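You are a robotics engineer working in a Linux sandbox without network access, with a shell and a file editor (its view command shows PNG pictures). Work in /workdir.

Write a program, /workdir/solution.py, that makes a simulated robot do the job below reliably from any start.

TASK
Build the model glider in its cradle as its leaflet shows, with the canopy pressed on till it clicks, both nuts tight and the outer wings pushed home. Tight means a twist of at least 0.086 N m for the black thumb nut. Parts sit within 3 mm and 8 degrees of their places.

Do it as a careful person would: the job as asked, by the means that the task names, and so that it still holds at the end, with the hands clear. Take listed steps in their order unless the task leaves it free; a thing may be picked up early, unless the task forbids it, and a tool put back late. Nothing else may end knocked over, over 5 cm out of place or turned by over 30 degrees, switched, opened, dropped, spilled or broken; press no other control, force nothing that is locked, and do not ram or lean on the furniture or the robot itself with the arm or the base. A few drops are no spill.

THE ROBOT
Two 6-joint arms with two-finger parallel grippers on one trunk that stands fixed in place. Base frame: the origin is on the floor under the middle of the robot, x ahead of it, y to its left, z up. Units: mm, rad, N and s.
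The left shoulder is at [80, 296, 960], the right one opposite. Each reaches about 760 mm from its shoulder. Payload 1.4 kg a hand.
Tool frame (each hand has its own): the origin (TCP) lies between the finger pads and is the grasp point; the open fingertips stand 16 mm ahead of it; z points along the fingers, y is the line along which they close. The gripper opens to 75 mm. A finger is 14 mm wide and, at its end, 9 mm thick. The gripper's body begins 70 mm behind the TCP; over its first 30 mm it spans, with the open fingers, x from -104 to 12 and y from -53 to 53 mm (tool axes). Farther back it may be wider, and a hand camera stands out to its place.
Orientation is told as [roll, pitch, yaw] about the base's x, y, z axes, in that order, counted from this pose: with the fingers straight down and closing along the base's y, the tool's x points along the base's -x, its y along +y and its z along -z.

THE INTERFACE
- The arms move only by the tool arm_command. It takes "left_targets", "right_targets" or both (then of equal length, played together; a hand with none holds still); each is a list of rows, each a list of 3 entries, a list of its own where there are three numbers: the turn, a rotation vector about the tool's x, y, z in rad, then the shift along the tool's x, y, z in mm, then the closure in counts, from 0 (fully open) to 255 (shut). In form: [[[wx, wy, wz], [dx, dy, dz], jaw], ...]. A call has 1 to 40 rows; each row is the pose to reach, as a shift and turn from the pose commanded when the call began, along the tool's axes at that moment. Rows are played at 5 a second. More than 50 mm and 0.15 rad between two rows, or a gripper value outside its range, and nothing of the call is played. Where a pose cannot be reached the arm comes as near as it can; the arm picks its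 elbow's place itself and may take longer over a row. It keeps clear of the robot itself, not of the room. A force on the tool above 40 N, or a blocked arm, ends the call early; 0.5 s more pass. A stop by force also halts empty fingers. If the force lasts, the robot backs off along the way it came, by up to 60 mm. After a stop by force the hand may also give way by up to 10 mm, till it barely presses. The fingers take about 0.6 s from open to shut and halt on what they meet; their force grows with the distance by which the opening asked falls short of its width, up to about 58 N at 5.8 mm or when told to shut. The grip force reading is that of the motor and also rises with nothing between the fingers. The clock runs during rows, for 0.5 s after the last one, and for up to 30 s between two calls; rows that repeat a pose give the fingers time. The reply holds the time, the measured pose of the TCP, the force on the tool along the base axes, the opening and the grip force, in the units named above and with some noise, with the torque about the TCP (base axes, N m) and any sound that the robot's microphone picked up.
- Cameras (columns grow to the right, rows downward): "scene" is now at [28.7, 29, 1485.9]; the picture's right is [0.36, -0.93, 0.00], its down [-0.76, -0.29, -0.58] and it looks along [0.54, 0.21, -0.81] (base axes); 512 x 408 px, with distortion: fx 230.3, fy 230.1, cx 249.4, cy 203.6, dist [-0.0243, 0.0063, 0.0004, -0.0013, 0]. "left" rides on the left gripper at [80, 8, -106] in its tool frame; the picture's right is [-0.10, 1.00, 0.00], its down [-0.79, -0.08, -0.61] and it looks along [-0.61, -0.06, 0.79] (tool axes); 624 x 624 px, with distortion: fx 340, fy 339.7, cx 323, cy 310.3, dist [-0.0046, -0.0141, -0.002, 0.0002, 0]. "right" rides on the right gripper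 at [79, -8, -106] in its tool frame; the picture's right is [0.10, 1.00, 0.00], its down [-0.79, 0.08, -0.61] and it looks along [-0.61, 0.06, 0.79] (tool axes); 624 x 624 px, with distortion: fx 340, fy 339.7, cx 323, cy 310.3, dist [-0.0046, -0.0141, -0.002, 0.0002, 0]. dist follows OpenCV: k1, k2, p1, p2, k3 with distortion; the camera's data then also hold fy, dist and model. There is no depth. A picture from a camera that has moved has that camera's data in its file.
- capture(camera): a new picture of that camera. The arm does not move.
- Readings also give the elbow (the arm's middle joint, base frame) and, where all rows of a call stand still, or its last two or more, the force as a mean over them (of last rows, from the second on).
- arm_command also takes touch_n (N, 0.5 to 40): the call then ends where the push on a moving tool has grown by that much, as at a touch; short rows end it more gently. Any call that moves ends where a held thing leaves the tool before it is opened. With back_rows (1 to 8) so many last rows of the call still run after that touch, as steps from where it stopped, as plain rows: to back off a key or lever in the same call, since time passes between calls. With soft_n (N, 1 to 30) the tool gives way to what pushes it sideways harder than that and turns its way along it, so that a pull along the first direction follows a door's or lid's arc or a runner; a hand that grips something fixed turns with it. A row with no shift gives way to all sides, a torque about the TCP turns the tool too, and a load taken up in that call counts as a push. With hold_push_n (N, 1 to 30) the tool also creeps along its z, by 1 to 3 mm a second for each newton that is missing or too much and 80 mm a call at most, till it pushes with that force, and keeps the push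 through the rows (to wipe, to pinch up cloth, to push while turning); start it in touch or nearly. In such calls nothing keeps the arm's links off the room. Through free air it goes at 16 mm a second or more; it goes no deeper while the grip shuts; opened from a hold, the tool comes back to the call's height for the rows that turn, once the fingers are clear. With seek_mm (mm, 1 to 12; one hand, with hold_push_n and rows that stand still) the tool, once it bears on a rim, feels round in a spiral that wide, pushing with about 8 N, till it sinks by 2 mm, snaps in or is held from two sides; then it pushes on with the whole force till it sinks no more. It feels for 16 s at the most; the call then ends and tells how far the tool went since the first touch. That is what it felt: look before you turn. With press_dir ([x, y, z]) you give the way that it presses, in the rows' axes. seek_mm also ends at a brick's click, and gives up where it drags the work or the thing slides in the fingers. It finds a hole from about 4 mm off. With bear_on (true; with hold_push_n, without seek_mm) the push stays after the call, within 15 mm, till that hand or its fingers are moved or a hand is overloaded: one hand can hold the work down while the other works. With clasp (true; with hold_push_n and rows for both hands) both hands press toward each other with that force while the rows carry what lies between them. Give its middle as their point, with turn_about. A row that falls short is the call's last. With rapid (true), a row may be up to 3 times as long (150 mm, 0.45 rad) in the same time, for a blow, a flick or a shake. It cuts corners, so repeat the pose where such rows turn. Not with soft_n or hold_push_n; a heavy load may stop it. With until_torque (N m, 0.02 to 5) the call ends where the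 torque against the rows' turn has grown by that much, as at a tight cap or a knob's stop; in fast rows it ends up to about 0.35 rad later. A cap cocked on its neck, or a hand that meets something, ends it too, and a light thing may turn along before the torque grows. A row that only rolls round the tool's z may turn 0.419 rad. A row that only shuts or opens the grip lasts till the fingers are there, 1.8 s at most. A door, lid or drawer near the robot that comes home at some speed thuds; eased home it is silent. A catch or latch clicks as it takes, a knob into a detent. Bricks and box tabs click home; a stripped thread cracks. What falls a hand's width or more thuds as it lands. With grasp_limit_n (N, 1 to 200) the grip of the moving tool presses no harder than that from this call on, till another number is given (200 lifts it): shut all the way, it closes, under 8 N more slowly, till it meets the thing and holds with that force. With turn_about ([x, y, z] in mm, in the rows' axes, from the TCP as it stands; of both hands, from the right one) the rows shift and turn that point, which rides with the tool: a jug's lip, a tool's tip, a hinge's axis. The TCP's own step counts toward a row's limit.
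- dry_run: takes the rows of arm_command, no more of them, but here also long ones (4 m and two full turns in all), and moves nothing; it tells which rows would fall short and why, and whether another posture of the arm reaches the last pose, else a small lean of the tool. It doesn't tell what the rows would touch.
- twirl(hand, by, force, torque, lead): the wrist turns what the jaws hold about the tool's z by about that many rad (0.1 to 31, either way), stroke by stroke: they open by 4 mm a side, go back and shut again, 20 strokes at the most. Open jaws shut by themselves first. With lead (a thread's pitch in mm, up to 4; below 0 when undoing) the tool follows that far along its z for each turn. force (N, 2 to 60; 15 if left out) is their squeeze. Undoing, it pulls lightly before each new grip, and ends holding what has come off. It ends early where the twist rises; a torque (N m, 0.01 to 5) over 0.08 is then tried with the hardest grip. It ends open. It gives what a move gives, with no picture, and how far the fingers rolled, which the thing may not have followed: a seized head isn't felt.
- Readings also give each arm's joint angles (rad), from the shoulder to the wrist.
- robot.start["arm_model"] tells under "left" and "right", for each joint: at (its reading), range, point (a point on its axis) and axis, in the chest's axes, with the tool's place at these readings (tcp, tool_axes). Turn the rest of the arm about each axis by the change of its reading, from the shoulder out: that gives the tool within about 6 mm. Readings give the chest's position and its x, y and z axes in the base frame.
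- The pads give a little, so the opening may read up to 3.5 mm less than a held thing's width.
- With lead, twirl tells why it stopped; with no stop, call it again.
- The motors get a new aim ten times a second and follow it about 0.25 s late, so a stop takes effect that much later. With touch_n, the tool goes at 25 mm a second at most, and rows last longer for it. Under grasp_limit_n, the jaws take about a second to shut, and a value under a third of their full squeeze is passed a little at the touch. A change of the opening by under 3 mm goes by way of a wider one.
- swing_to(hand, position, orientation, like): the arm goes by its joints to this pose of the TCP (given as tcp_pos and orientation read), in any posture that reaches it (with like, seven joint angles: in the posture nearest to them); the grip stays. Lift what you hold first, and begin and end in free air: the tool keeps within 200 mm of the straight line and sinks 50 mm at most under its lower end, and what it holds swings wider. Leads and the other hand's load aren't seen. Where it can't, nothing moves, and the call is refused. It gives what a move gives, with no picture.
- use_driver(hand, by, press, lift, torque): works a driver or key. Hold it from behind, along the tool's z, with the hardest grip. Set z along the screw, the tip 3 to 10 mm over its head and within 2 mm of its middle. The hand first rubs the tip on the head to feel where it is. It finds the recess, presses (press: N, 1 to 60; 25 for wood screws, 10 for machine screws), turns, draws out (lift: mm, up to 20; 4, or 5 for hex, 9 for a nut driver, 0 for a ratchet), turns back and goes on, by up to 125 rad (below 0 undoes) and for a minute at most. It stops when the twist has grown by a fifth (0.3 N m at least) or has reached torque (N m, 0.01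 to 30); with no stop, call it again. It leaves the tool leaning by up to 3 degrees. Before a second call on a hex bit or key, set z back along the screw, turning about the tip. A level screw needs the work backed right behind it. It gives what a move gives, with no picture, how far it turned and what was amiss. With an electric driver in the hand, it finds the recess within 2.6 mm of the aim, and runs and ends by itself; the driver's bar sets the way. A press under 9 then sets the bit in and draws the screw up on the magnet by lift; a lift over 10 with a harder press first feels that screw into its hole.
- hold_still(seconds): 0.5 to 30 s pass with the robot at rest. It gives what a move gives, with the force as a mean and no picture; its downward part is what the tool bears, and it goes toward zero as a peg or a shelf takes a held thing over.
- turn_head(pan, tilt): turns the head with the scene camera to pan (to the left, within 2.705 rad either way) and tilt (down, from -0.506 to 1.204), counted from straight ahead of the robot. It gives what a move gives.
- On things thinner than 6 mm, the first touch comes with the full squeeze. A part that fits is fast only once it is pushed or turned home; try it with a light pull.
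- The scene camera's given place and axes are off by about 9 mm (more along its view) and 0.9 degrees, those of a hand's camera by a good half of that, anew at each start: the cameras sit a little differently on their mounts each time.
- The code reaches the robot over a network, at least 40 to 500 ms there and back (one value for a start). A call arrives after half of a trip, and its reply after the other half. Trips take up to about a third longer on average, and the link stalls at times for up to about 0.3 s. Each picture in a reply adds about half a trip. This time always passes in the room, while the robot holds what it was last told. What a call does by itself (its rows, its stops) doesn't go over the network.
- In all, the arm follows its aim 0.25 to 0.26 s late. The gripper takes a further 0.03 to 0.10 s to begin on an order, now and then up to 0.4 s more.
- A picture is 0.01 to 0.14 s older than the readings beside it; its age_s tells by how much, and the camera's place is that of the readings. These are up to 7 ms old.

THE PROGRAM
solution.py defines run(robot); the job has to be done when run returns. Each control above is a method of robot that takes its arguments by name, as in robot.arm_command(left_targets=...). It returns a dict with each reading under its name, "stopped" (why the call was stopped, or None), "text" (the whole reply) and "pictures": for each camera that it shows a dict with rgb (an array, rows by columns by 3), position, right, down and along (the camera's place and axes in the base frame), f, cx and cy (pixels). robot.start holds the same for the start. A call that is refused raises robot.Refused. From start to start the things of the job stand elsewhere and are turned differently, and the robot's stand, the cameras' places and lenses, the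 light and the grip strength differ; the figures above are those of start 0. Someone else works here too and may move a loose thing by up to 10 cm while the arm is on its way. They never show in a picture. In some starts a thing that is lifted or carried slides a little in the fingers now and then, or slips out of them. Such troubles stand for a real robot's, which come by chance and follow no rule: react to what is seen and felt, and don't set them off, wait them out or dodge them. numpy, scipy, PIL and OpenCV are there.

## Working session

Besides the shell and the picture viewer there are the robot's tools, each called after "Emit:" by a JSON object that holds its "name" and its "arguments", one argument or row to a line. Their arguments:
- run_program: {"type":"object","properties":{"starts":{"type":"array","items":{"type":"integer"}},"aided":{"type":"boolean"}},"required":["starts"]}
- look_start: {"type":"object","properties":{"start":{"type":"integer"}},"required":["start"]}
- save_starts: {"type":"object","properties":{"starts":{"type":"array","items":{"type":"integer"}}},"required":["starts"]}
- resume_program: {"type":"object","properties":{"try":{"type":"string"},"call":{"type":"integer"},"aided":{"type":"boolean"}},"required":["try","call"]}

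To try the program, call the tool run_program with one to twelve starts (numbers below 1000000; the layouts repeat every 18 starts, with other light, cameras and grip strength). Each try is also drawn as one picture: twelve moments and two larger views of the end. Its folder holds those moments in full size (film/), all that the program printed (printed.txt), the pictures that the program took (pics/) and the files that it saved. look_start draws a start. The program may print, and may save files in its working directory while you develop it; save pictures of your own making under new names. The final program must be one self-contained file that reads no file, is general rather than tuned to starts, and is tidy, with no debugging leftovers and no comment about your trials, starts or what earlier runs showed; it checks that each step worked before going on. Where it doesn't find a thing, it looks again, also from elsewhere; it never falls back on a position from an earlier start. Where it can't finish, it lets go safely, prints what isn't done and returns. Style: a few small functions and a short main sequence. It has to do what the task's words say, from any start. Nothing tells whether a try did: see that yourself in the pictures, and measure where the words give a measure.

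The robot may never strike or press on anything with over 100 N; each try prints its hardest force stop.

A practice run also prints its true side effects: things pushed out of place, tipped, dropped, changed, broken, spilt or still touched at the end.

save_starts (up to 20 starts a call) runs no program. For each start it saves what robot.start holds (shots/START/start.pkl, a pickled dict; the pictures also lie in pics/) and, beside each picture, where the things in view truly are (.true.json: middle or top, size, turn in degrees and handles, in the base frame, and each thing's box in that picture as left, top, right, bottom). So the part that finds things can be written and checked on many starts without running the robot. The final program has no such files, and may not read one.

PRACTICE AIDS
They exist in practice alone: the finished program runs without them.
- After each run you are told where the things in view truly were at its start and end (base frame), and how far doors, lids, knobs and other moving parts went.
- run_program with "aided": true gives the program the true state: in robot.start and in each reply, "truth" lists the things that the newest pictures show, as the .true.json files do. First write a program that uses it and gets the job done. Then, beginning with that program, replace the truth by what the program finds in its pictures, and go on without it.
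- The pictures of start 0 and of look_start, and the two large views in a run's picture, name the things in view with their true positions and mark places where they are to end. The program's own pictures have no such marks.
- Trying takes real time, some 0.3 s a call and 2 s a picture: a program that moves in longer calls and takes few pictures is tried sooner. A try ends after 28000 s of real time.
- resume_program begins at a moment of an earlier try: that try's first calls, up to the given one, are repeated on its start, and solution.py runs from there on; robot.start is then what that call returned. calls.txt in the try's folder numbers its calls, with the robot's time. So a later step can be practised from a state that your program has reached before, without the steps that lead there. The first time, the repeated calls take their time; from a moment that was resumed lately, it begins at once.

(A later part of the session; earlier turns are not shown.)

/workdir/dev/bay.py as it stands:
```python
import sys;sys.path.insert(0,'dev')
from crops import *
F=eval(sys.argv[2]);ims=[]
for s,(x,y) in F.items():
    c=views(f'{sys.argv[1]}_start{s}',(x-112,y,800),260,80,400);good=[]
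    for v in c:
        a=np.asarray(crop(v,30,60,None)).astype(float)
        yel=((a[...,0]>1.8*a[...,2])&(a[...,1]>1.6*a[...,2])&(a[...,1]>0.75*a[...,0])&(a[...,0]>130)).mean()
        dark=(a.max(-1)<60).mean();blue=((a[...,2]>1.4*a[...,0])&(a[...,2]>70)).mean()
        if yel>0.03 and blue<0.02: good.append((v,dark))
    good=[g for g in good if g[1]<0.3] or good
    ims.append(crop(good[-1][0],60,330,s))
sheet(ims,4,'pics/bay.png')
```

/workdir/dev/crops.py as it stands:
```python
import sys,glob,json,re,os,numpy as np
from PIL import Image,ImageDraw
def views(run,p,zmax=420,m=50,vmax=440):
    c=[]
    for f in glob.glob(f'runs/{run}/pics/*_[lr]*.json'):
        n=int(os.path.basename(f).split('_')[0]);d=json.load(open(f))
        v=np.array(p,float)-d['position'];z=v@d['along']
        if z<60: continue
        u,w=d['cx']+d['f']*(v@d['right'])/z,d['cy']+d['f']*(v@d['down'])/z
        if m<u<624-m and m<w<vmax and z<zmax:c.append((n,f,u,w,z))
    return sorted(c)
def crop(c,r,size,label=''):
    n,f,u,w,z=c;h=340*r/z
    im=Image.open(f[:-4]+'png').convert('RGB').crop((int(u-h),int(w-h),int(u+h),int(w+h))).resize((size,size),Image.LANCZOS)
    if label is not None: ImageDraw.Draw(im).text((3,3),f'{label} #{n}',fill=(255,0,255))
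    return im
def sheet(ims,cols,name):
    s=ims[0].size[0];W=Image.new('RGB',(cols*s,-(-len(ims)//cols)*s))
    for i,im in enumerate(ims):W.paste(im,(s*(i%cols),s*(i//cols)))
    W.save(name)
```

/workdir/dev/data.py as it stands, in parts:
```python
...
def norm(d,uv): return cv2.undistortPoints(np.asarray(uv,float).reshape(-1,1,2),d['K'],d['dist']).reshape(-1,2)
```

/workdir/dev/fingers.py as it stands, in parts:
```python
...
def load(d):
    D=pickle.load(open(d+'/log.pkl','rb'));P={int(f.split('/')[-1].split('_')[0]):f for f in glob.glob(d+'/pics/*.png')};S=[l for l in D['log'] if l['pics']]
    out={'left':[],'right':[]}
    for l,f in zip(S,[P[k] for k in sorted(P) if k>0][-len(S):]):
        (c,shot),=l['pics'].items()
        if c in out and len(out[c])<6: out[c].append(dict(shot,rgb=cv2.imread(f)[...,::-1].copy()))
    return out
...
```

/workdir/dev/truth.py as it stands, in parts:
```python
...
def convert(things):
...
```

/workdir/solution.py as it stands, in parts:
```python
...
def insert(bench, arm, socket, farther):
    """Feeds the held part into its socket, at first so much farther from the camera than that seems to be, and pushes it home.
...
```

View /workdir/pics/leaf035.png

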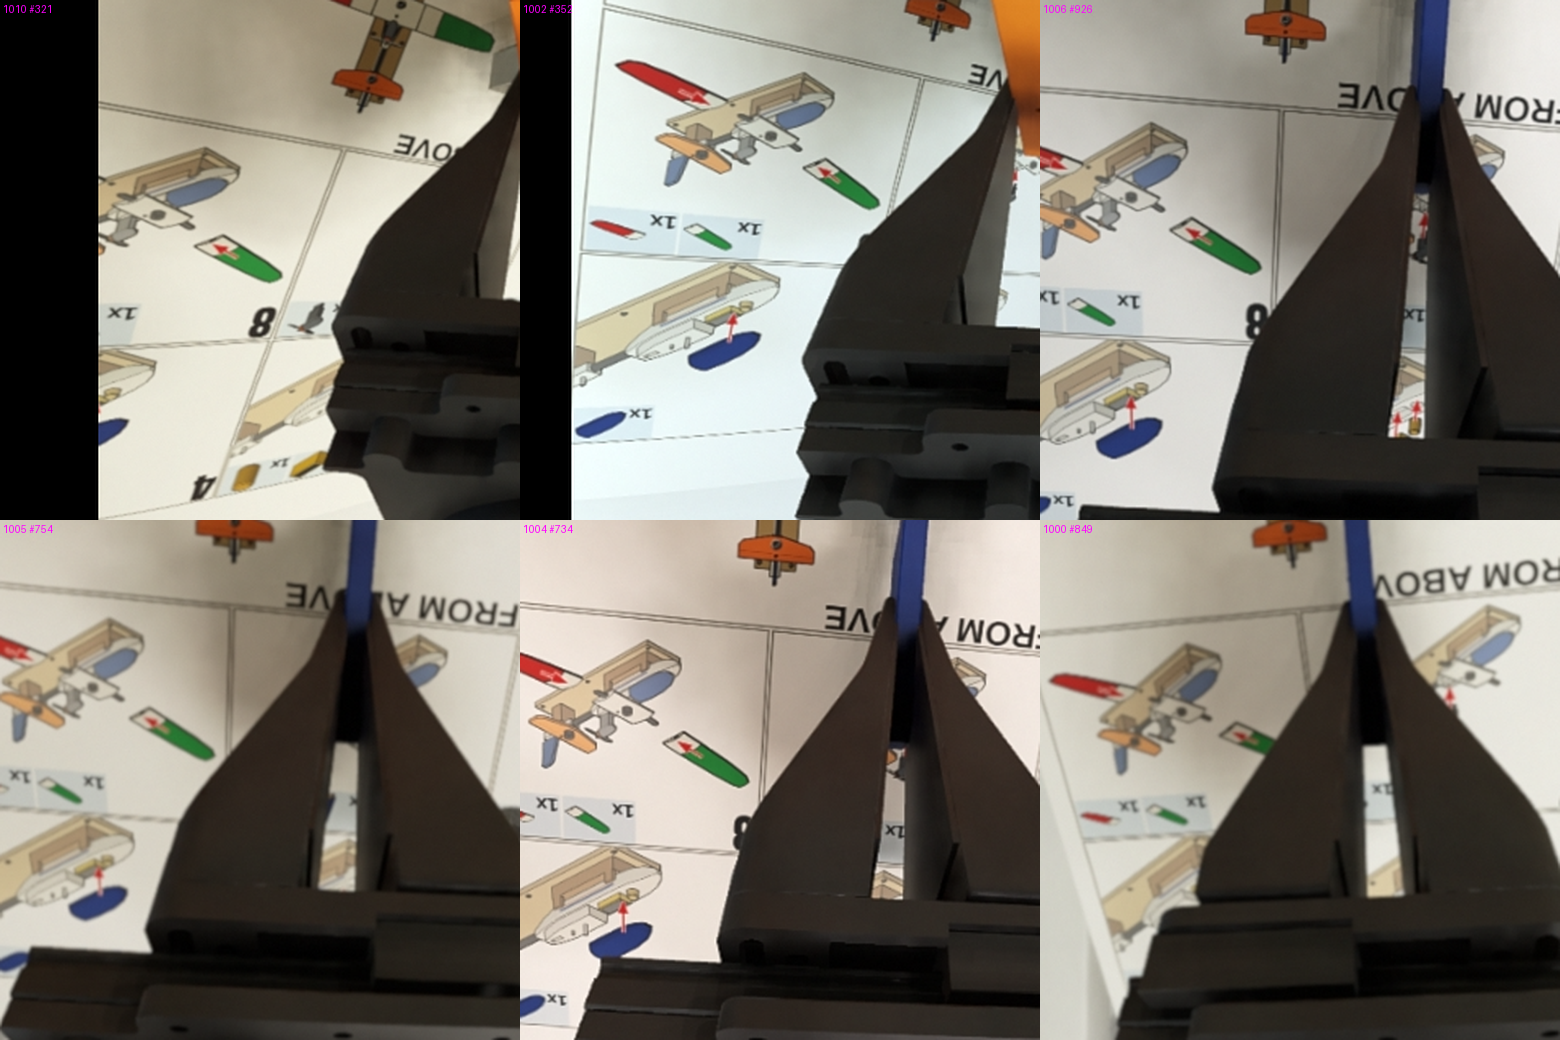

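```bash
cd /workdir; cmp solution.py old/solution_035.py
```

```text
(no output)
```

Emit:
{"name": "run_program", "arguments": {
  "starts": [1012,1013,1014,1015,1016,1017],
  "aided": false
}}

```text
start 1012: the program ran to its end; ended at 1991 s after 965 calls; force stops 0; side effects: none; picture: runs/036_start1012/film.png
truly, at the start (base frame, mm): white fuselage middle [439.0, -266.0, 783.0], turned -92.0 degrees; brass nose weight middle [564.0, 231.0, 752.0], turned -52.0 degrees; yellow flight battery middle [383.0, 397.0, 752.0], turned 66.0 degrees; white wing centre middle [451.0, -117.0, 763.0], turned -99.0 degrees; orange tailplane middle [537.0, -130.0, 761.0], turned -99.0 degrees; grey motor pod middle [440.0, 160.0, 769.0], turned 23.0 degrees; blue fin middle [577.0, 93.0, 782.0], turned -82.0 degrees; red outer wing middle [345.0, -84.0, 763.0], turned -97.0 degrees; green outer wing middle [327.0, 223.0, 763.0], turned -101.0 degrees; blue canopy middle [568.0, 313.0, 751.0], turned 32.0 degrees; black thumb nut middle [346.0, 343.0, 745.0], turned 130.0 degrees; black thumb nut middle [472.0, -16.0, 745.0], turned 15.0 degrees; red wing's holder middle [346.0, -72.0, 749.0], turned -97.0 degrees; tailplane holder middle [495.0, -124.0, 749.0], turned -99.0 degrees; fuselage holder middle [446.0, -266.0, 756.0], turned -92.0 degrees; wing jig middle [389.0, 630.0, 763.0], turned -90.0 degrees
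truly, at the end (base frame, mm): white fuselage middle [469.0, 30.0, 797.0], turned -90.0 degrees; white wing centre middle [440.0, 30.0, 821.0], turned -90.0 degrees; orange tailplane middle [593.0, 30.0, 805.0], turned -91.0 degrees; grey motor pod middle [489.0, 30.0, 831.0], turned -90.0 degrees; blue fin middle [638.0, 30.0, 824.0], turned -90.0 degrees; red outer wing middle [440.0, -100.0, 829.0], turned -90.0 degrees; green outer wing middle [441.0, 159.0, 829.0], turned -90.0 degrees; blue canopy middle [360.0, 30.0, 811.0], turned -90.0 degrees; black thumb nut middle [587.0, 30.0, 813.0], turned 23.0 degrees; black thumb nut middle [431.0, 30.0, 831.0], turned 26.0 degrees; wing jig middle [389.0, 630.0, 763.0], turned -90.0 degrees; brass joiner tube middle [527.0, 630.0, 762.0], turned -90.0 degrees; green wing's holder middle [324.0, 212.0, 749.0], turned -101.0 degrees; spruce spar middle [550.0, 630.0, 761.0], turned -90.0 degrees; spruce spar middle [573.0, 630.0, 761.0], turned -90.0 degrees
Trouble with the canopy: the canopy has not clicked.

start 1013: the program ran to its end; ended at 1703 s after 853 calls; force stops 0; side effects: none; picture: runs/036_start1013/film.png
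truly, at the start (base frame, mm): white fuselage middle [490.0, -227.0, 783.0], turned -96.0 degrees; brass nose weight middle [348.0, 143.0, 752.0], turned 5.0 degrees; yellow flight battery middle [425.0, 400.0, 752.0], turned 14.0 degrees; white wing centre middle [454.0, -93.0, 763.0], turned -56.0 degrees; orange tailplane middle [527.0, -45.0, 761.0], turned -56.0 degrees; grey motor pod middle [481.0, 202.0, 769.0], turned -57.0 degrees; blue fin middle [571.0, 156.0, 782.0], turned -92.0 degrees; red outer wing middle [301.0, -63.0, 763.0], turned -94.0 degrees; green outer wing middle [376.0, 262.0, 763.0], turned -87.0 degrees; blue canopy middle [558.0, 455.0, 751.0], turned 113.0 degrees; black thumb nut middle [590.0, 389.0, 745.0], turned 4.0 degrees; black thumb nut middle [513.0, 348.0, 745.0], turned -96.0 degrees; red wing's holder middle [302.0, -51.0, 749.0], turned -94.0 degrees; green wing's holder middle [377.0, 250.0, 749.0], turned -87.0 degrees; tailplane holder middle [492.0, -68.0, 749.0], turned -56.0 degrees; fuselage holder middle [497.0, -228.0, 756.0], turned -96.0 degrees
truly, at the end (base frame, mm): white fuselage middle [468.0, 80.0, 797.0], turned -90.0 degrees; white wing centre middle [439.0, 80.0, 821.0], turned -90.0 degrees; orange tailplane middle [592.0, 81.0, 805.0], turned -91.0 degrees; grey motor pod middle [481.0, 202.0, 769.0], turned -57.0 degrees; blue fin middle [571.0, 156.0, 782.0], turned -92.0 degrees; red outer wing middle [301.0, -63.0, 763.0], turned -94.0 degrees; green outer wing middle [376.0, 262.0, 763.0], turned -87.0 degrees; blue canopy middle [359.0, 80.0, 811.0], turned -90.0 degrees; black thumb nut middle [590.0, 389.0, 745.0], turned 4.0 degrees; black thumb nut middle [429.0, 80.0, 831.0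], turned 144.0 degrees; wing jig middle [389.0, 680.0, 763.0], turned -90.0 degrees; green wing's holder middle [377.0, 250.0, 749.0], turned -87.0 degrees; brass joiner tube middle [527.0, 680.0, 762.0], turned -90.0 degrees
Trouble with the battery: the battery lies elsewhere.
Trouble with the weight: the weight lies elsewhere.
Trouble with the tailplane: the tailplane is not on its stud.
Trouble with the wing centre: the wing centre does not go in.
Trouble with the wing centre: the wing centre lies elsewhere.
Trouble with the wing centre: there is no room to take the wing centre that way.
Trouble with the wing nut: the fingers missed the wing nut.
Trouble with the wing nut: the fingers missed the wing nut.
Trouble with the wing nut: the fingers missed the wing nut.
Trouble with the tail nut: the fingers missed the tail nut.
Trouble with the tail nut: the fingers missed the tail nut.
Trouble with the tail nut: the fingers missed the tail nut.
Trouble with the tail nut: the fingers missed the tail nut.
Trouble with the tail nut: the tail nut could not be found.
Stopped, as the tail nut could not be found. Not done: tail nut, fin, pod, green wing, red wing

start 1014: the program ran to its end; ended at 1899 s after 942 calls; force stops 0; side effects: none; picture: runs/036_start1014/film.png
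truly, at the start (base frame, mm): white fuselage middle [582.0, -177.0, 783.0], turned -91.0 degrees; brass nose weight middle [281.0, 402.0, 752.0], turned -111.0 degrees; yellow flight battery middle [413.0, 336.0, 752.0], turned 61.0 degrees; white wing centre middle [472.0, -1.0, 763.0], turned -111.0 degrees; orange tailplane middle [553.0, -33.0, 761.0], turned -111.0 degrees; grey motor pod middle [397.0, 186.0, 769.0], turned 86.0 degrees; blue fin middle [502.0, 211.0, 782.0], turned -102.0 degrees; red outer wing middle [314.0, -14.0, 763.0], turned -90.0 degrees; green outer wing middle [306.0, 240.0, 763.0], turned -84.0 degrees; blue canopy middle [600.0, 487.0, 751.0], turned 67.0 degrees; black thumb nut middle [359.0, 454.0, 745.0], turned 9.0 degrees; black thumb nut middle [473.0, 400.0, 745.0], turned -61.0 degrees; red wing's holder middle [314.0, -2.0, 749.0], turned -90.0 degrees; green wing's holder middle [307.0, 228.0, 749.0], turned -84.0 degrees; fin holder middle [501.0, 252.0, 750.0], turned -102.0 degrees; tailplane holder middle [514.0, -17.0, 749.0], turned -111.0 degrees
truly, at the end (base frame, mm): white fuselage middle [468.0, 130.0, 797.0], turned -90.0 degrees; white wing centre middle [439.0, 130.0, 821.0], turned -90.0 degrees; orange tailplane middle [592.0, 130.0, 805.0], turned -93.0 degrees; grey motor pod middle [488.0, 130.0, 831.0], turned -90.0 degrees; blue fin middle [637.0, 130.0, 824.0], turned -90.0 degrees; red outer wing middle [440.0, 1.0, 829.0], turned -90.0 degrees; green outer wing middle [437.0, 260.0, 829.0], turned -89.0 degrees; blue canopy middle [359.0, 130.0, 811.0], turned -91.0 degrees; black thumb nut middle [586.0, 130.0, 813.0], turned 6.0 degrees; black thumb nut middle [430.0, 130.0, 831.0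], turned -179.0 degrees; wing jig middle [389.0, 730.0, 763.0], turned -90.0 degrees; green wing's holder middle [307.0, 228.0, 749.0], turned -84.0 degrees; brass joiner tube middle [527.0, 730.0, 762.0], turned -90.0 degrees

start 1015: the program ran to its end; ended at 2309 s after 1141 calls; force stops 0; side effects: none; picture: runs/036_start1015/film.png
truly, at the start (base frame, mm): white fuselage middle [530.0, -273.0, 783.0], turned -88.0 degrees; brass nose weight middle [467.0, 200.0, 752.0], turned -144.0 degrees; yellow flight battery middle [565.0, 270.0, 752.0], turned -83.0 degrees; white wing centre middle [488.0, -71.0, 763.0], turned -86.0 degrees; orange tailplane middle [575.0, -64.0, 761.0], turned -86.0 degrees; grey motor pod middle [363.0, 54.0, 769.0], turned 100.0 degrees; blue fin middle [569.0, 123.0, 782.0], turned -64.0 degrees; red outer wing middle [383.0, -107.0, 763.0], turned -101.0 degrees; green outer wing middle [397.0, 214.0, 763.0], turned -97.0 degrees; blue canopy middle [492.0, 361.0, 751.0], turned -93.0 degrees; black thumb nut middle [644.0, 223.0, 745.0], turned -58.0 degrees; black thumb nut middle [654.0, 266.0, 745.0], turned -106.0 degrees; red wing's holder middle [386.0, -95.0, 749.0], turned -101.0 degrees; tailplane holder middle [533.0, -67.0, 749.0], turned -86.0 degrees; wing jig middle [439.0, 630.0, 763.0], turned -90.0 degrees; fuselage holder middle [537.0, -272.0, 756.0], turned -88.0 degrees
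truly, at the end (base frame, mm): white fuselage middle [518.0, 30.0, 797.0], turned -90.0 degrees; white wing centre middle [489.0, 30.0, 821.0], turned -89.0 degrees; orange tailplane middle [642.0, 31.0, 805.0], turned -91.0 degrees; grey motor pod middle [538.0, 30.0, 831.0], turned -90.0 degrees; blue fin middle [686.0, 30.0, 825.0], turned -90.0 degrees; red outer wing middle [491.0, -99.0, 829.0], turned -89.0 degrees; green outer wing middle [487.0, 159.0, 829.0], turned -89.0 degrees; blue canopy middle [409.0, 30.0, 811.0], turned -90.0 degrees; black thumb nut middle [635.0, 30.0, 813.0], turned -85.0 degrees; black thumb nut middle [479.0, 30.0, 831.0], turned 170.0 degrees; wing jig middle [439.0, 630.0, 763.0], turned -90.0 degrees
Trouble with the tail nut: the left hand has caught on something.

start 1016: the program ran to its end; ended at 2126 s after 1118 calls; force stops 0; side effects: none; picture: runs/036_start1016/film.png
truly, at the start (base frame, mm): white fuselage middle [602.0, -283.0, 783.0], turned -88.0 degrees; brass nose weight middle [516.0, 86.0, 752.0], turned -114.0 degrees; yellow flight battery middle [338.0, 65.0, 752.0], turned 100.0 degrees; white wing centre middle [480.0, -95.0, 763.0], turned -76.0 degrees; orange tailplane middle [564.0, -73.0, 761.0], turned -76.0 degrees; grey motor pod middle [638.0, 360.0, 769.0], turned -106.0 degrees; blue fin middle [495.0, 177.0, 782.0], turned -86.0 degrees; red outer wing middle [377.0, -146.0, 763.0], turned -92.0 degrees; green outer wing middle [367.0, 182.0, 763.0], turned -79.0 degrees; blue canopy middle [421.0, 355.0, 751.0], turned -53.0 degrees; black thumb nut middle [566.0, 371.0, 745.0], turned -111.0 degrees; black thumb nut middle [563.0, 138.0, 745.0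], turned -69.0 degrees; red wing's holder middle [377.0, -134.0, 749.0], turned -92.0 degrees; green wing's holder middle [370.0, 170.0, 749.0], turned -79.0 degrees; tailplane holder middle [524.0, -84.0, 749.0], turned -76.0 degrees; fin holder middle [483.0, 216.0, 750.0], turned -86.0 degrees
truly, at the end (base frame, mm): white fuselage middle [519.0, 31.0, 797.0], turned -90.0 degrees; white wing centre middle [490.0, 30.0, 821.0], turned -91.0 degrees; orange tailplane middle [644.0, 31.0, 805.0], turned -91.0 degrees; grey motor pod middle [539.0, 31.0, 831.0], turned -90.0 degrees; blue fin middle [687.0, 31.0, 824.0], turned -90.0 degrees; red outer wing middle [488.0, -99.0, 829.0], turned -91.0 degrees; green outer wing middle [491.0, 159.0, 829.0], turned -91.0 degrees; blue canopy middle [410.0, 30.0, 811.0], turned -90.0 degrees; black thumb nut middle [636.0, 31.0, 813.0], turned -152.0 degrees; black thumb nut middle [480.0, 31.0, 831.0], turned -79.0 degrees; wing jig middle [439.0, 630.0, 763.0], turned -90.0 degrees
Trouble with the battery: something is in the way of the right hand.
Trouble with the wing nut: the wing nut lies elsewhere.
Trouble with the pod: the pod lies elsewhere.
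Trouble with the red wing: the red wing does not go in.

start 1017: the program ran to its end; ended at 2066 s after 920 calls; force stops 0; side effects: none; picture: runs/036_start1017/film.png
truly, at the start (base frame, mm): white fuselage middle [433.0, -316.0, 783.0], turned -90.0 degrees; brass nose weight middle [403.0, 164.0, 752.0], turned 33.0 degrees; yellow flight battery middle [501.0, 342.0, 752.0], turned 93.0 degrees; white wing centre middle [468.0, -125.0, 763.0], turned -123.0 degrees; orange tailplane middle [541.0, -173.0, 761.0], turned -123.0 degrees; grey motor pod middle [471.0, 113.0, 769.0], turned -136.0 degrees; blue fin middle [571.0, 53.0, 782.0], turned -96.0 degrees; red outer wing middle [329.0, -185.0, 763.0], turned -104.0 degrees; green outer wing middle [330.0, 137.0, 763.0], turned -90.0 degrees; blue canopy middle [381.0, 315.0, 751.0], turned 13.0 degrees; black thumb nut middle [399.0, 224.0, 745.0], turned 129.0 degrees; black thumb nut middle [439.0, 210.0, 745.0], turned -55.0 degrees; red wing's holder middle [332.0, -173.0, 749.0], turned -104.0 degrees; fuselage holder middle [440.0, -316.0, 756.0], turned -90.0 degrees; tailplane holder middle [506.0, -150.0, 749.0], turned -123.0 degrees; wing jig middle [389.0, 580.0, 763.0], turned -90.0 degrees
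truly, at the end (base frame, mm): white fuselage middle [468.0, -20.0, 797.0], turned -90.0 degrees; white wing centre middle [440.0, -20.0, 821.0], turned -90.0 degrees; orange tailplane middle [593.0, -21.0, 805.0], turned -90.0 degrees; grey motor pod middle [488.0, -20.0, 831.0], turned -90.0 degrees; blue fin middle [636.0, -20.0, 824.0], turned -90.0 degrees; red outer wing middle [440.0, -150.0, 829.0], turned -90.0 degrees; green outer wing middle [438.0, 109.0, 829.0], turned -90.0 degrees; blue canopy middle [359.0, -20.0, 811.0], turned -90.0 degrees; black thumb nut middle [585.0, -20.0, 813.0], turned 150.0 degrees; black thumb nut middle [429.0, -20.0, 831.0], turned -171.0 degrees; wing jig middle [389.0, 580.0, 763.0], turned -90.0 degrees; brass joiner tube middle [527.0, 580.0, 762.0], turned -90.0 degrees; fuselage holder middle [440.0, -316.0, 756.0], turned -90.0 degrees; spruce spar middle [550.0, 580.0, 761.0], turned -90.0 degrees; spruce spar middle [573.0, 580.0, 761.0], turned -90.0 degrees; stick holder middle [575.0, 580.0, 751.0], turned -90.0 degrees
Trouble with the weight: the weight lies elsewhere.
Trouble with the weight: the weight lies elsewhere.
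```

```bash
cd /workdir && cmp solution.py old/solution_035.py && echo same; python3 dev/bay.py 036 "{1012:(469,30),1013:(468,80),1014:(468,130),1015:(518,30),1016:(519,31),1017:(468,-20)}"; cat > dev/m13.py <<'E'
import sys;sys.path.insert(0,'dev')
from crops import *
c=views('036_start1013',(590,389,745),330,30,560)
print([(v[0],int(v[4])) for v in c])
c2=views('036_start1013',(513,348,745),330,30,560)
print([(v[0],int(v[4])) for v in c2])
E
python3 dev/m13.py; sed -n 1650,1680p solution.py | cut -c1-200; sed -n 1454,1505p solution.py | cut -c1-200
```

```text
same
[(60, 283), (73, 193), (76, 176), (86, 181), (88, 200), (97, 199), (257, 162), (261, 138), (271, 143), (544, 247), (547, 225), (556, 231), (741, 170), (745, 160), (747, 237), (762, 307), (764, 172), (768, 161), (771, 237), (786, 309), (788, 239), (790, 240), (792, 169), (796, 160), (798, 236), (813, 310), (815, 308), (830, 294), (846, 239), (848, 230), (850, 241), (852, 311), (854, 309), (860, 307), (868, 279), (885, 239), (887, 229), (889, 235), (891, 174), (895, 164), (897, 242)]
[(15, 282), (30, 329), (50, 281), (53, 318), (60, 211), (73, 124), (76, 106), (86, 111), (88, 234), (97, 234), (136, 321), (164, 235), (166, 150), (170, 125), (180, 133), (257, 130), (261, 106), (271, 112), (544, 182), (547, 160), (556, 165), (745, 79), (762, 232), (768, 81), (786, 233), (796, 79), (813, 235), (815, 233), (821, 290), (823, 325), (830, 221), (852, 272), (854, 271), (860, 267), (868, 244), (885, 201), (889, 223), (895, 86)]
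    arm.open_to(width + 4)
    arm.poise(pose(18 * back) @ part.pose @ grip.tool, -back, 1.5, 2)
    if in_view and not check_loose(bench, arm, part, 1.5, 1.5):
        arm.poise(pose(18 * back) @ part.pose @ grip.tool, -back, 1.5, 2)
    arm.open_to(width)
    arm.poise(part.pose @ grip.tool, -back, 0.7, 4)


def grasp(bench, part, arm, grip):
    """Shuts the fingers on the part where it lies."""
    straddle(bench, part, arm, grip)
    arm.open_to(grip.width - part.squeeze)
    arm.pinching = grip.width < THIN
    if not (arm.holds and -5 < arm.width - grip.width < 2):
        part.forget(missed=not arm.holds)
        raise Trouble(f'the fingers missed the {part.name}')
    if not part.engaged:
        part.origin, part.last_seen = Site(part.lying, part.rest), [part.middle]
    off_centre = apply(inv(arm.pose), (part.pose @ grip.tool)[:3, 3])[1]
    part.put(pose(-off_centre * arm.pose[:3, 1]) @ part.pose, arm)
    arm.load, part.anchor, part.grasped = part, part.place, part.place


def take(bench, part, arm, grip):
    grasp(bench, part, arm, grip)
    draw_out(bench, arm)
    if not check_held(bench, arm, arm.look()):
        raise Trouble(f'the {part.name} does not sit in the fingers as it should')


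def outlook(bench, arm, tool, body, near):
def refit(bench, thing, picture, sigma, least, pivot=None):
    """Fits the thing to the picture, if that bears out at least this share of its outline. Returns the share, or else 0."""
    before = thing.pose
    support = fit([picture], thing, sigma, bench.things, pivot) * getattr(thing, 'dullness', 1)
    if support < least:
        thing.put(before, thing.parent)
    return support * (support >= least)


def fit_loose(bench, part, picture, shift, turn):
    """Notes just where a loose part lies, with its holder, if the picture shows it about where it was."""
    part.place, slant = part.lying, 0.3 if part.rest is part.upright else 2
    holders = [part.holder] if part.on_holder else []
    for holder in holders:
        holder.put(holder.pose, part)
    pivot = pose(part.middle, rz(heading(part.pose @ inv(part.rest))))
    found = refit(bench, part, picture, spread((shift, shift, 1.5), (slant, slant, turn)), 0.45, pivot)
    for holder in holders:
        holder.put(part.lying @ holder.place, None)
    return found


def check_loose(bench, arm, part, shift, turn):
    """Notes just where a loose part lies, as this arm sees it. False if the arm had to go elsewhere to see it."""
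    here = arm.joints
    for elsewhere in bench.look_around(arm, part.middle, bench.obstacles(part), 2):
        if fit_loose(bench, part, arm.picture, *((4, 4) if elsewhere else (shift, turn))):
            if elsewhere:
                bench.travel(arm, here)
            return not elsewhere
        if bench.spot(arm.picture, part, SURE):
            raise Trouble(f'the {part.name} lies elsewhere')
    part.forget()
    raise Trouble(f'the {part.name} is not where it was')


def pin_down(bench, part):
    """Notes, from several sides, at what height and slant a part lies that has fallen."""
    arm, nominal, views = bench.nearest_arm(part.middle), part.lying, 0
    for _ in bench.look_around(arm, part.middle, bench.obstacles(part), 4):
        along_sight = pose(part.middle, turn_onto(part.middle - part.seen_from, UP))
        if norm(arm.picture.eye - part.seen_from) > 50 and refit(bench, part, arm.picture, spread((2.5, 2.5, 9), 5), 0.5, along_sight):
            part.seen_from, views = arm.picture.eye, views + 1
        if views == 2:
            break
    if not views or not bench.is_apart(part.middle, bench.obstacles(part)):
        part.forget(missed=True)
        raise Trouble(f'what looked like the {part.name} is not')
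    if norm((part.pose[2] - nominal[2]) * (40, 40, 40, 1)) > 3.5:
        part.rest = part.pose
```

View /workdir/runs/036_start1013/film.png

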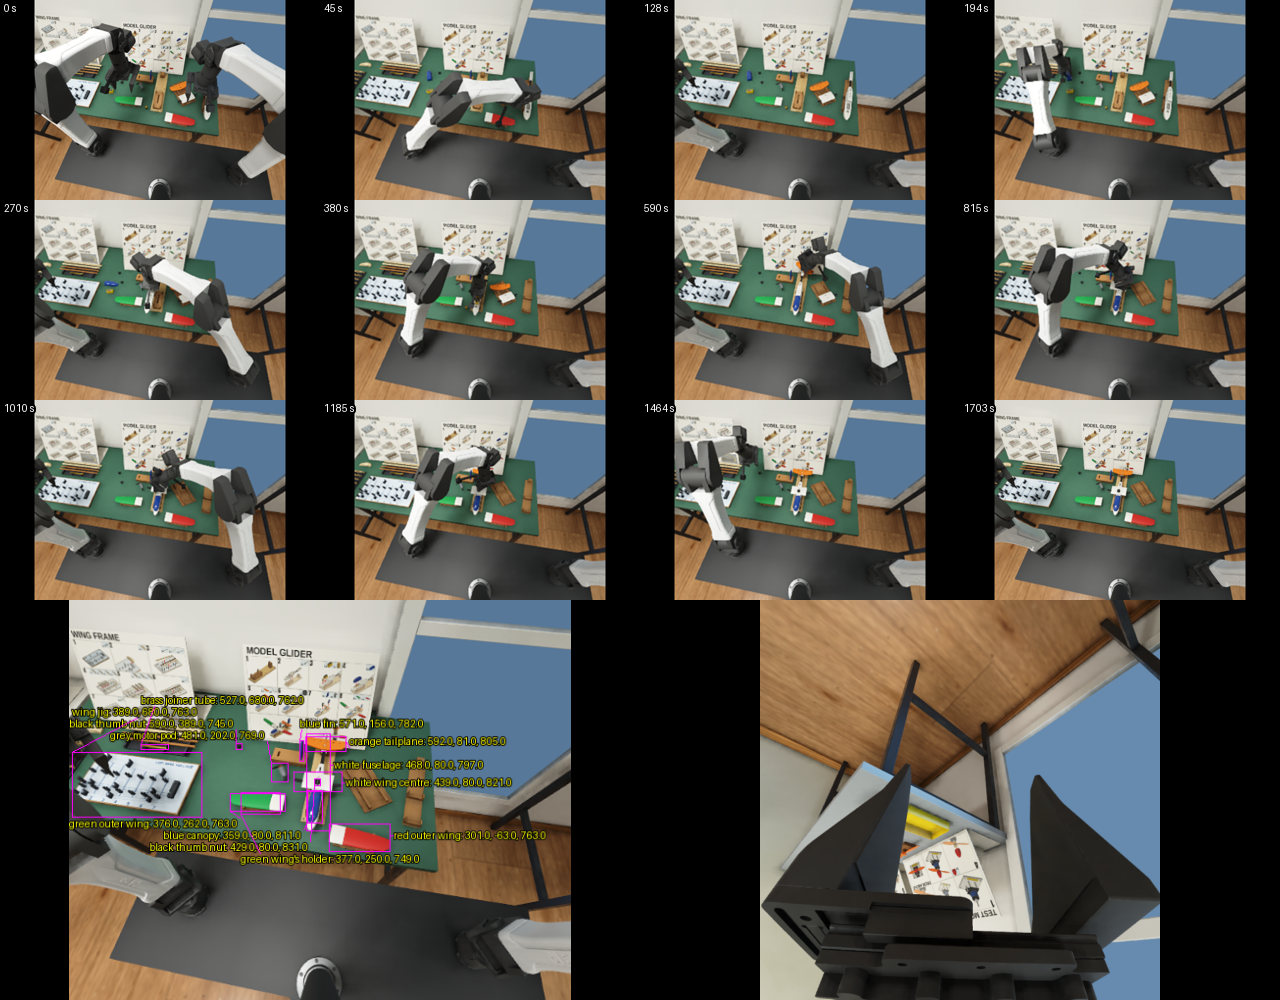

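```bash
cd /workdir && cat > dev/m13.py <<'E'
import sys;sys.path.insert(0,'dev')
from crops import *
c={v[0]:v for v in views('036_start1013',(590,389,745),330,30,560)}
c2={v[0]:v for v in views('036_start1013',(513,348,745),330,30,560)}
ims=[crop(c[n],60,260,'tail') for n in (741,745,747,764,768,771,792,796,798,891,895,897)]+[crop(c2[n],60,260,'wing') for n in (544,547,556,745)]
sheet(ims,6,'pics/m13.png')
for n in (741,745,747,764,768,771): print(n,json.load(open(c[n][1]))['position'],json.load(open(c[n][1]))['along'])
E
python3 dev/m13.py; grep -n -E "def holds|def open_to|def width|def poise|def renew_aim|def calibrate|def lose_load" -A14 solution.py | cut -c1-190 | head -120; sed -n 1639,1650p solution.py | cut -c1-200
```

```text
741 [447.9, 356.1, 854.5] [0.9279, 0.2462, -0.2799]
745 [448.7, 354.0, 819.3] [0.9262, 0.2493, -0.2826]
747 [409.8, 367.4, 934.6] [0.9277, 0.0937, -0.3614]
764 [444.0, 362.3, 854.4] [0.9421, 0.1923, -0.275]
768 [446.0, 362.3, 820.7] [0.9447, 0.1826, -0.2723]
771 [410.3, 364.7, 934.7] [0.9274, 0.0926, -0.3624]
672:    def holds(self):
673-        return self.pinching and self.jaw == 255 or self.width > max(75 * (1 - self.jaw / 255) + 1.2 * (self.jaw < 255), 0.45)
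674-
675-    def tool(self, joints, errors=None):
676-        errors = self.errors if errors is None else errors
677-        return pose(errors[:3]) @ self.shoulder @ forward(joints + deflection(joints, errors)) @ from_step(errors[17:])
678-
679-    def solve_roughly(self, tools):
680-        return inverse(inv(pose(self.errors[:3]) @ self.shoulder) @ tools @ from_step(-self.errors[17:])) - self.errors[3:9]
681-
682-    def solve(self, tool):
683-        """The joints' readings at which the fingers truly have this pose."""
684-        rough = self.solve_roughly(tool)
685-        return rough + self.errors[3:9] - deflection(rough, self.errors)
686-
--
731:    def calibrate(self, landmark):
732-        """Finds the errors that best explain where the camera has seen a fixed landmark."""
733-        def misses(scaled):
734-            errors = USUAL_ERRORS + scaled * ERROR_SPREAD
735-            seen = [to_step(inv(landmark) @ self.tool(joints, errors) @ self.mount @ sighting) for joints, sighting in self.sightings]
736-            return np.r_[(np.array(seen) / spread(0.5, 0.15)).ravel(), scaled]
737-        scaled = least_squares(misses, (self.errors - USUAL_ERRORS) / ERROR_SPREAD, max_nfev=8).x
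738-        self.errors = USUAL_ERRORS + scaled * ERROR_SPREAD
739-        self.place = self.tool(self.joints)
740-
741-    def play(self, path, stride=40, **options):
742-        """Commands the joints through the path, and keeps track of where the command ends. False if a twist ended it."""
743-        if leeway(np.array(path)).min() < min(leeway(self.aim), 0):
744-            raise OutOfReach(f'the {self.name} arm cannot reach that far')
745-        path = [joints for start, end in pairwise([self.aim, *path]) for joints in steps_between(start, end, stride)]
--
762:    def lose_load(self):
763-        if self.load:
764-            self.load.forget()
765-        self.load = None
766-
767-    def follow(self, corners):
768-        """Moves through these joints' readings, in free air."""
769-        lag = FRICTION * np.tanh(np.diff([self.joints, *corners], axis=0) / 0.015)
770-        self.play(np.clip(np.array(corners) + lag, LOWEST + 0.005, HIGHEST - 0.005))
771-        if abs(self.lag).max() > 0.06:
772-            self.renew_aim()
773-
774-    def line_to(self, goal, stride=15):
775-        """Moves the fingers straight to the goal."""
776-        step = to_step(inv(self.pose) @ goal)
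--
782:    def poise(self, goal, way, within, tries=5):
783-        """Comes up to the goal along the way. Each move ends a little off by chance, so it is made anew till the readings agree."""
784-        end = self.solve(goal)
785-        back = self.solve(pose(-7 * way) @ goal) - end
786-        aim = end - FRICTION * np.tanh(back / 0.005)
787-        for _ in range(tries):
788-            self.play([aim + back, aim + back / 2, aim], 15)
789-            miss = (self.pose - goal)[:3, 3]
790-            if miss @ way < -7:
791-                raise Blocked(f'something is in the way of the {self.name} hand')
792-            if norm(np.cross(miss, way)) < within and abs(miss @ way) < 2 * within:
793-                break
794-            aim += (end - self.joints) * min(0.7, 0.02 / abs(end - self.joints).max())
795-
796-    def glide(self, tools, stride=40, force=(0, 0, 0), **options):
--
809:    def open_to(self, width):
810-        self.jaw = int(np.clip(round(255 * (1 - width / 75)), 0, 255))
811-        self.play([self.aim])
812-
813:    def renew_aim(self):
814-        """Sets the command outright, which rows only ever change by steps."""
815-        self.aim = self.joints + np.clip(self.lag, -0.015, 0.015)
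816-        tool = self.shoulder @ forward(self.aim)
817-        turn = Rotation.from_matrix(tool[:3, :3] @ DOWN).as_euler('xyz')
818-        self.order(self.robot.swing_to, hand=self.name, position=tool[:3, 3].tolist(), orientation=turn.tolist())
819-
820-
821-# ---------------------------------------------------------------- the parts, how to hold them and where they go
822-
823-Grip, Site = namedtuple('Grip', 'tool width cost sidelong', defaults=[False]), namedtuple('Site', 'pose rest')
824-ACROSS, ALONG, AROUND = np.radians([0, 180]), np.radians([90, 270]), np.radians(np.arange(0, 360, 15))
825-SIDES, DOWNWARD = [(0, 1, 0), (0, -1, 0)], np.array([0.0, 0, -1])
826-THIN = 4  # the pads give so much that the opening does not tell of anything thinner between them
827-LIFT = np.outer((0, 15, 50), UP)
--
1170:    def calibrate(self, arm):
1171-        """Looks at the cradle from very different postures, to learn how far the arm's readings are off."""
1172-        shots = [self.robot.start['pictures'][arm.name]]
1173-        arm.find_fingers(shots)
1174-        views = self.views(arm, apply(self.cradle.pose, (60, 0, 10)), 310)
1175-        chosen = views[:1]
1176-        for _ in range(16):
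1177-            chosen.append(max(views, key=lambda view: min(norm((view - old) * (1, 1, 1, 1, 1.5, 0.6)) for old in chosen)))
1178-        for picture in self.tour(arm, chosen):
1179-            shots.append(picture.shot)
1180-            support, where = self.sight_cradle(picture, 0.5 ** len(arm.sightings))
1181-            if support > 0.62:
1182-                arm.sightings.append((picture.joints, inv(picture.camera) @ where))
1183-                arm.calibrate(self.cradle.anchor)
1184-            if len(arm.sightings) == 6:
def straddle(bench, part, arm, grip):
    """Brings the open fingers, by sight, round the part where it lies. They open as wide as there is room."""
    back = backward(part.lying @ grip.tool)
    bench.travel(arm, arm.solve(pose(50 * back) @ part.lying @ grip.tool))
    in_view = check_loose(bench, arm, part, 4, 4)
    widths = np.minimum(grip.width + np.array([0, 8, 18]), 75 - ROOM)
    costs = np.array([hindrance(arm, part, grip._replace(width=width), part.lying, LIFT, bench.obstacles(part)) for width in widths])
    part.grips = [other._replace(cost=other.cost + 0.8 * (separation(other.tool, grip.tool) < 12)) for other in part.grips]
    if costs[0] == np.inf:
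        raise Trouble(f'there is no room to take the {part.name} that way')
    width = widths[costs < costs[0] + 0.4].max() + ROOM
    arm.open_to(width + 4)
```

View /workdir/pics/m13.png

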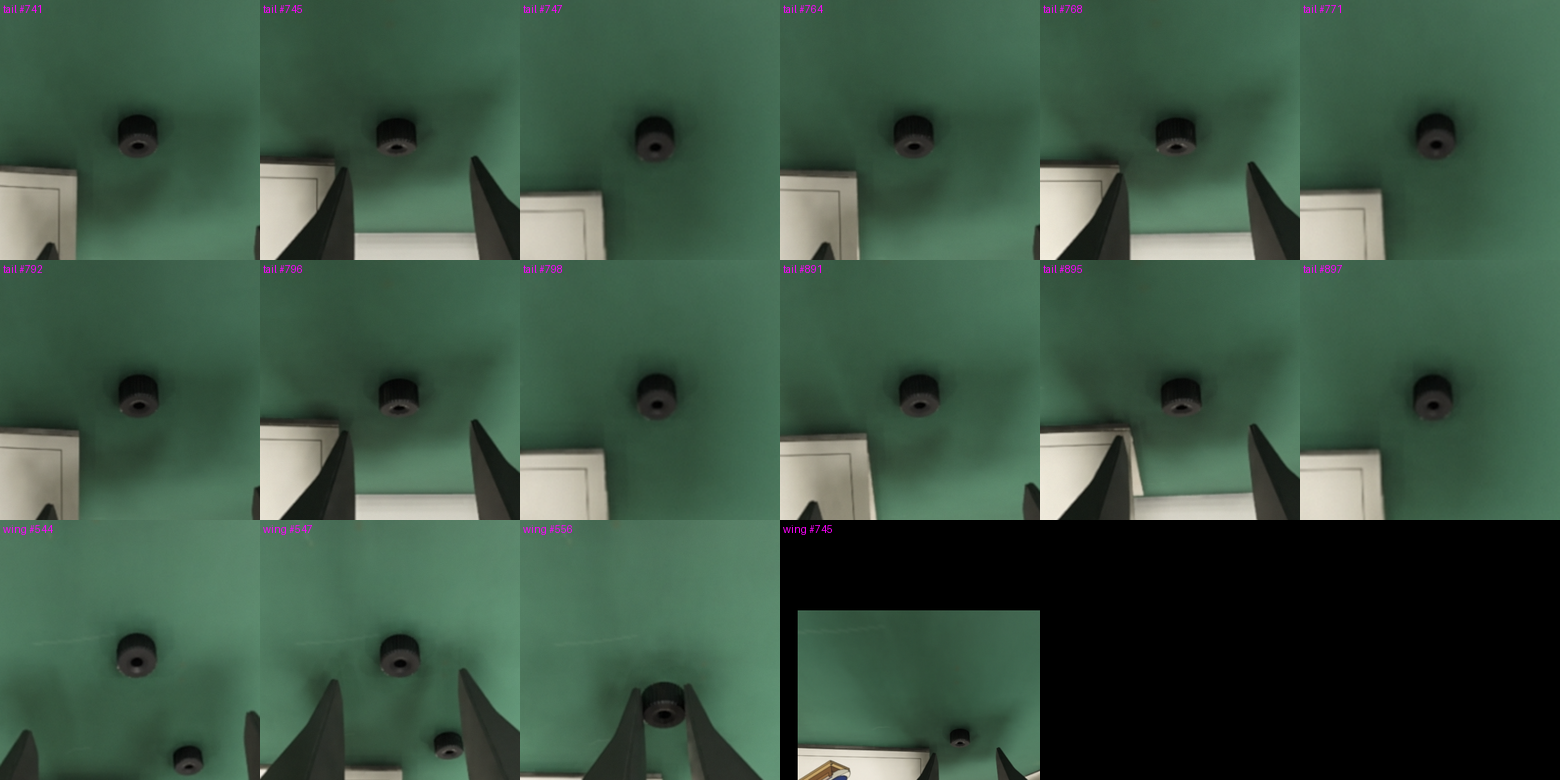

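View /workdir/pics/bay.png

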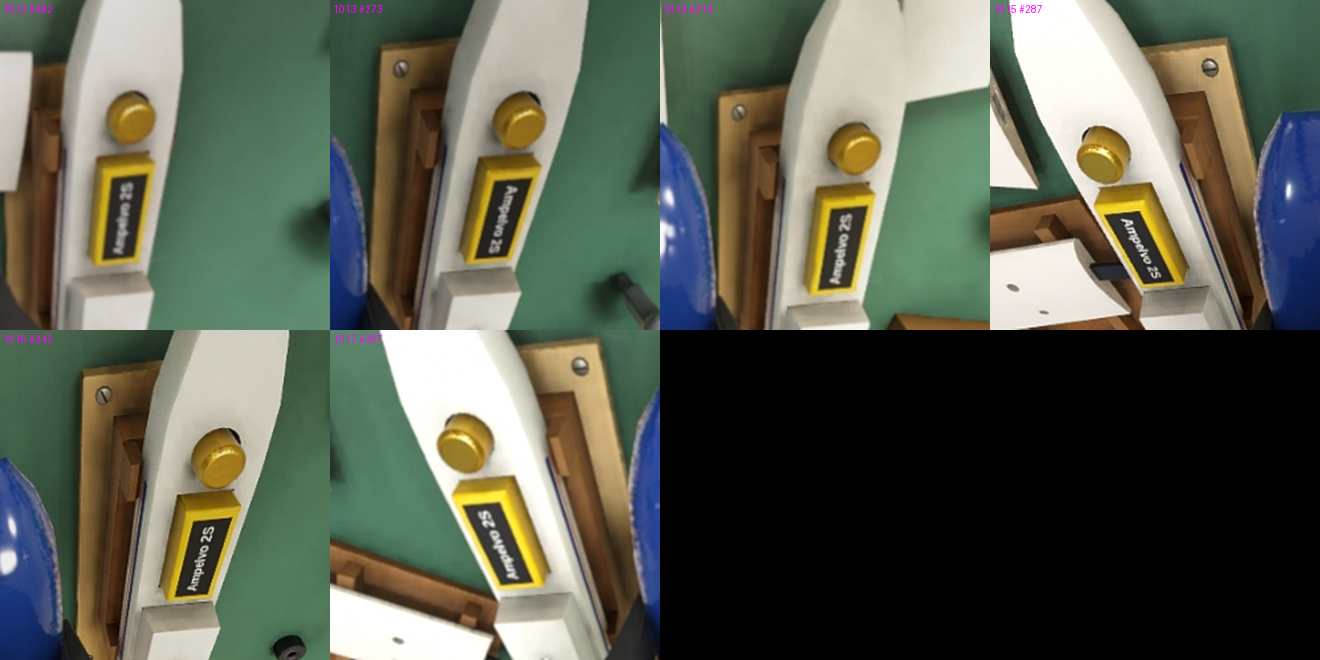

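```bash
cd /workdir && export OMP_NUM_THREADS=1 && cat > dev/m13b.py <<'E'
import sys;sys.path.insert(0,'dev')
from crops import *
from scipy import ndimage as ni
M=np.array([[-0.10,1.0,0.0],[-0.79,-0.08,-0.61],[-0.61,-0.06,0.79]]);M/=np.linalg.norm(M,axis=1)[:,None]
for p,ns in (((590,389,745),(741,745,747,764,768,796,895)),((513,348,745),(544,547))):
    c={v[0]:v for v in views('036_start1013',p,330,30,560)}
    for n in ns:
        _,f,u,w,z=c[n];d=json.load(open(f));R=np.array([d['right'],d['down'],d['along']])
        a=np.asarray(Image.open(f[:-4]+'png').convert('RGB')).astype(float)
        h=int(340*22/z);u0,w0=int(u)-h,int(w)-h;a=a[w0:w0+2*h,u0:u0+2*h]
        g=a[...,1]-a[...,0];m=ni.binary_fill_holes(g<0.5*np.median(g));l,k=ni.label(m)
        cs=ni.center_of_mass(m,l,range(1,k+1));i=min(range(k),key=lambda i:np.hypot(cs[i][0]-h,cs[i][1]-h)+1e3*((l==i+1).sum()<100));b=l==i+1
        wid=np.sort(b.sum(1))[-8:].mean();cu,cw=cs[i][1]+u0,cs[i][0]+w0
        ray=np.array([(cu-d['cx'])/d['f'],(cw-d['cy'])/d['f'],1])
        by_size=ray*d['f']*18/wid;by_read=R@(np.array(p)-d['position'])
        T=R.T@M;tcp=d['position']-T@np.array([80,8,-106])
        print(n,'px',round(cu),round(cw),'wid',round(wid,1),'nut in tool: size',(M.T@by_size+(80,8,-106)).round(1),'readings',(M.T@by_read+(80,8,-106)).round(1),'tcp',tcp.round(0),'z',T[:,2].round(2))
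E
python3 dev/m13b.py; grep -n "ROOM" solution.py | head -2; grep -n "def look_around" -A16 solution.py | cut -c1-200; sed -n 851,856p solution.py | cut -c1-220; sed -n 842,850p solution.py | cut -c1-220; grep -n "def is_hidden" -A4 solution.py | cut -c1-220
```

```text
741 px 317 187 wid 39.2 nut in tool: size [29.9  0.5 51.8] readings [27.2 -2.8 67.9] tcp [571. 389. 816.] z [ 0.57  0.16 -0.81]
745 px 321 252 wid 40.8 nut in tool: size [ 8.6 -0.1 28.2] readings [ 6.1 -2.6 39.2] tcp [572. 387. 781.] z [ 0.56  0.16 -0.81]
747 px 327 157 wid 27.1 nut in tool: size [ 22.4   5.  134.3] readings [ 22.6   3.9 149.6] tcp [533. 380. 886.] z [ 0.51  0.06 -0.85]
764 px 317 188 wid 38.4 nut in tool: size [28.2  0.  54.9] readings [25.8 -1.5 69.7] tcp [569. 388. 817.] z [ 0.58  0.13 -0.8 ]
768 px 324 247 wid 40.0 nut in tool: size [ 9.2  1.5 32.3] readings [ 7.6 -0.8 41.7] tcp [571. 387. 784.] z [ 0.58  0.12 -0.8 ]
796 px 323 250 wid 40.0 nut in tool: size [ 8.1  0.8 31.5] readings [ 7.5 -2.8 40. ] tcp [572. 388. 782.] z [ 0.57  0.15 -0.81]
895 px 328 246 wid 39.0 nut in tool: size [ 7.6  3.5 36.2] readings [ 6.7 -1.1 45. ] tcp [569. 388. 786.] z [ 0.59  0.08 -0.8 ]
544 px 332 221 wid 35.0 nut in tool: size [ 9.3  5.8 60.3] readings [ 8.3  3.3 68.5] tcp [503. 345. 814.] z [ 0.27  0.03 -0.96]
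547 px 335 259 wid 40.2 nut in tool: size [ 4.8  5.8 28.1] readings [ 2.9  1.8 36.8] tcp [506. 346. 782.] z [ 0.27  0.03 -0.96]
1241:ROOM = 8  # by this much the jaws stand wider than what they are to take
1257:        nearest = np.minimum(nearest, gaps(hand_at(arm, pose(shift + shift[2] * (backward(tool) - UP)) @ tool, width + ROOM), obstacles, 10))
1114:    def look_around(self, arm, point, blockers, count):
1115-        """Takes a picture from where the arm is, and then, one by one, so many from other places. Yields whether the arm has moved."""
1116-        arm.look()
1117-        yield False
1118-        views = [view for view in self.views(arm, point, 250) if not is_hidden(point, arm.tool(view) @ arm.mount, blockers)]
1119-        for _ in islice(self.tour(arm, views[::max(1, min(4, len(views) // count))]), count):
1120-            yield True
1121-
1122-    @staticmethod
1123-    def is_apart(point, things):
1124-        return all(thing.shape.gap(apply(inv(thing.pose), point[None]), 3) > 2 for thing in things if 'holder' not in thing.name)
1125-
1126-    def search(self, picture, thing, rest, sigma, rider=None):
1127-        """Looks for the thing, with what may come with it, all over a picture. Returns what the best find is worth, and its pose."""
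1128-        def find(guess):
1129-            trial = Thing(thing.name, thing.shape, guess)
1130-            riders = [Thing('rider', *rider, trial)] if rider else []
def grips(surface, spots, yaws, tilt_cost):
    """Ways to hold a surface from above, at spots of (x, y, floor, cost), or at a pinch a little short of them."""
    for (*spot, cost), yaw, tilt, short in product(spots, yaws, np.radians(range(-45, 66, 5)), (0, 4)):
        yield from hold(surface, pose(rz(yaw) @ (-short, 0, 0)) @ fingertips_at(*spot, yaw, tilt), cost + tilt_cost * tilt ** 2 + 0.6 * short)


def hold(surface, tool, cost, sidelong=False):
    """Yields the grip that the fingers get at about this pose, unless something wider would come between them."""
    side, across, depth = apply(inv(tool), surface).T
    between = (side < 6) & (side > 0.87 * depth - 20.5) & (abs(depth) < 16)
    held, on_pads = across[between], across[between & (side > -6)]
    if len(on_pads) and np.ptp(held) < np.ptp(on_pads) + 4:
        yield Grip(tool @ pose((0, (held.min() + held.max()) / 2, 0)), np.ptp(held), cost, sidelong)


1040:def is_hidden(point, camera, obstacles):
1041-    return any(thing.shape.hides(apply(inv(thing.pose), [point]), apply(inv(thing.pose), camera[:3, 3]), 2)[0] for thing in obstacles)
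1042-
1043-
1044-class Bench:
```

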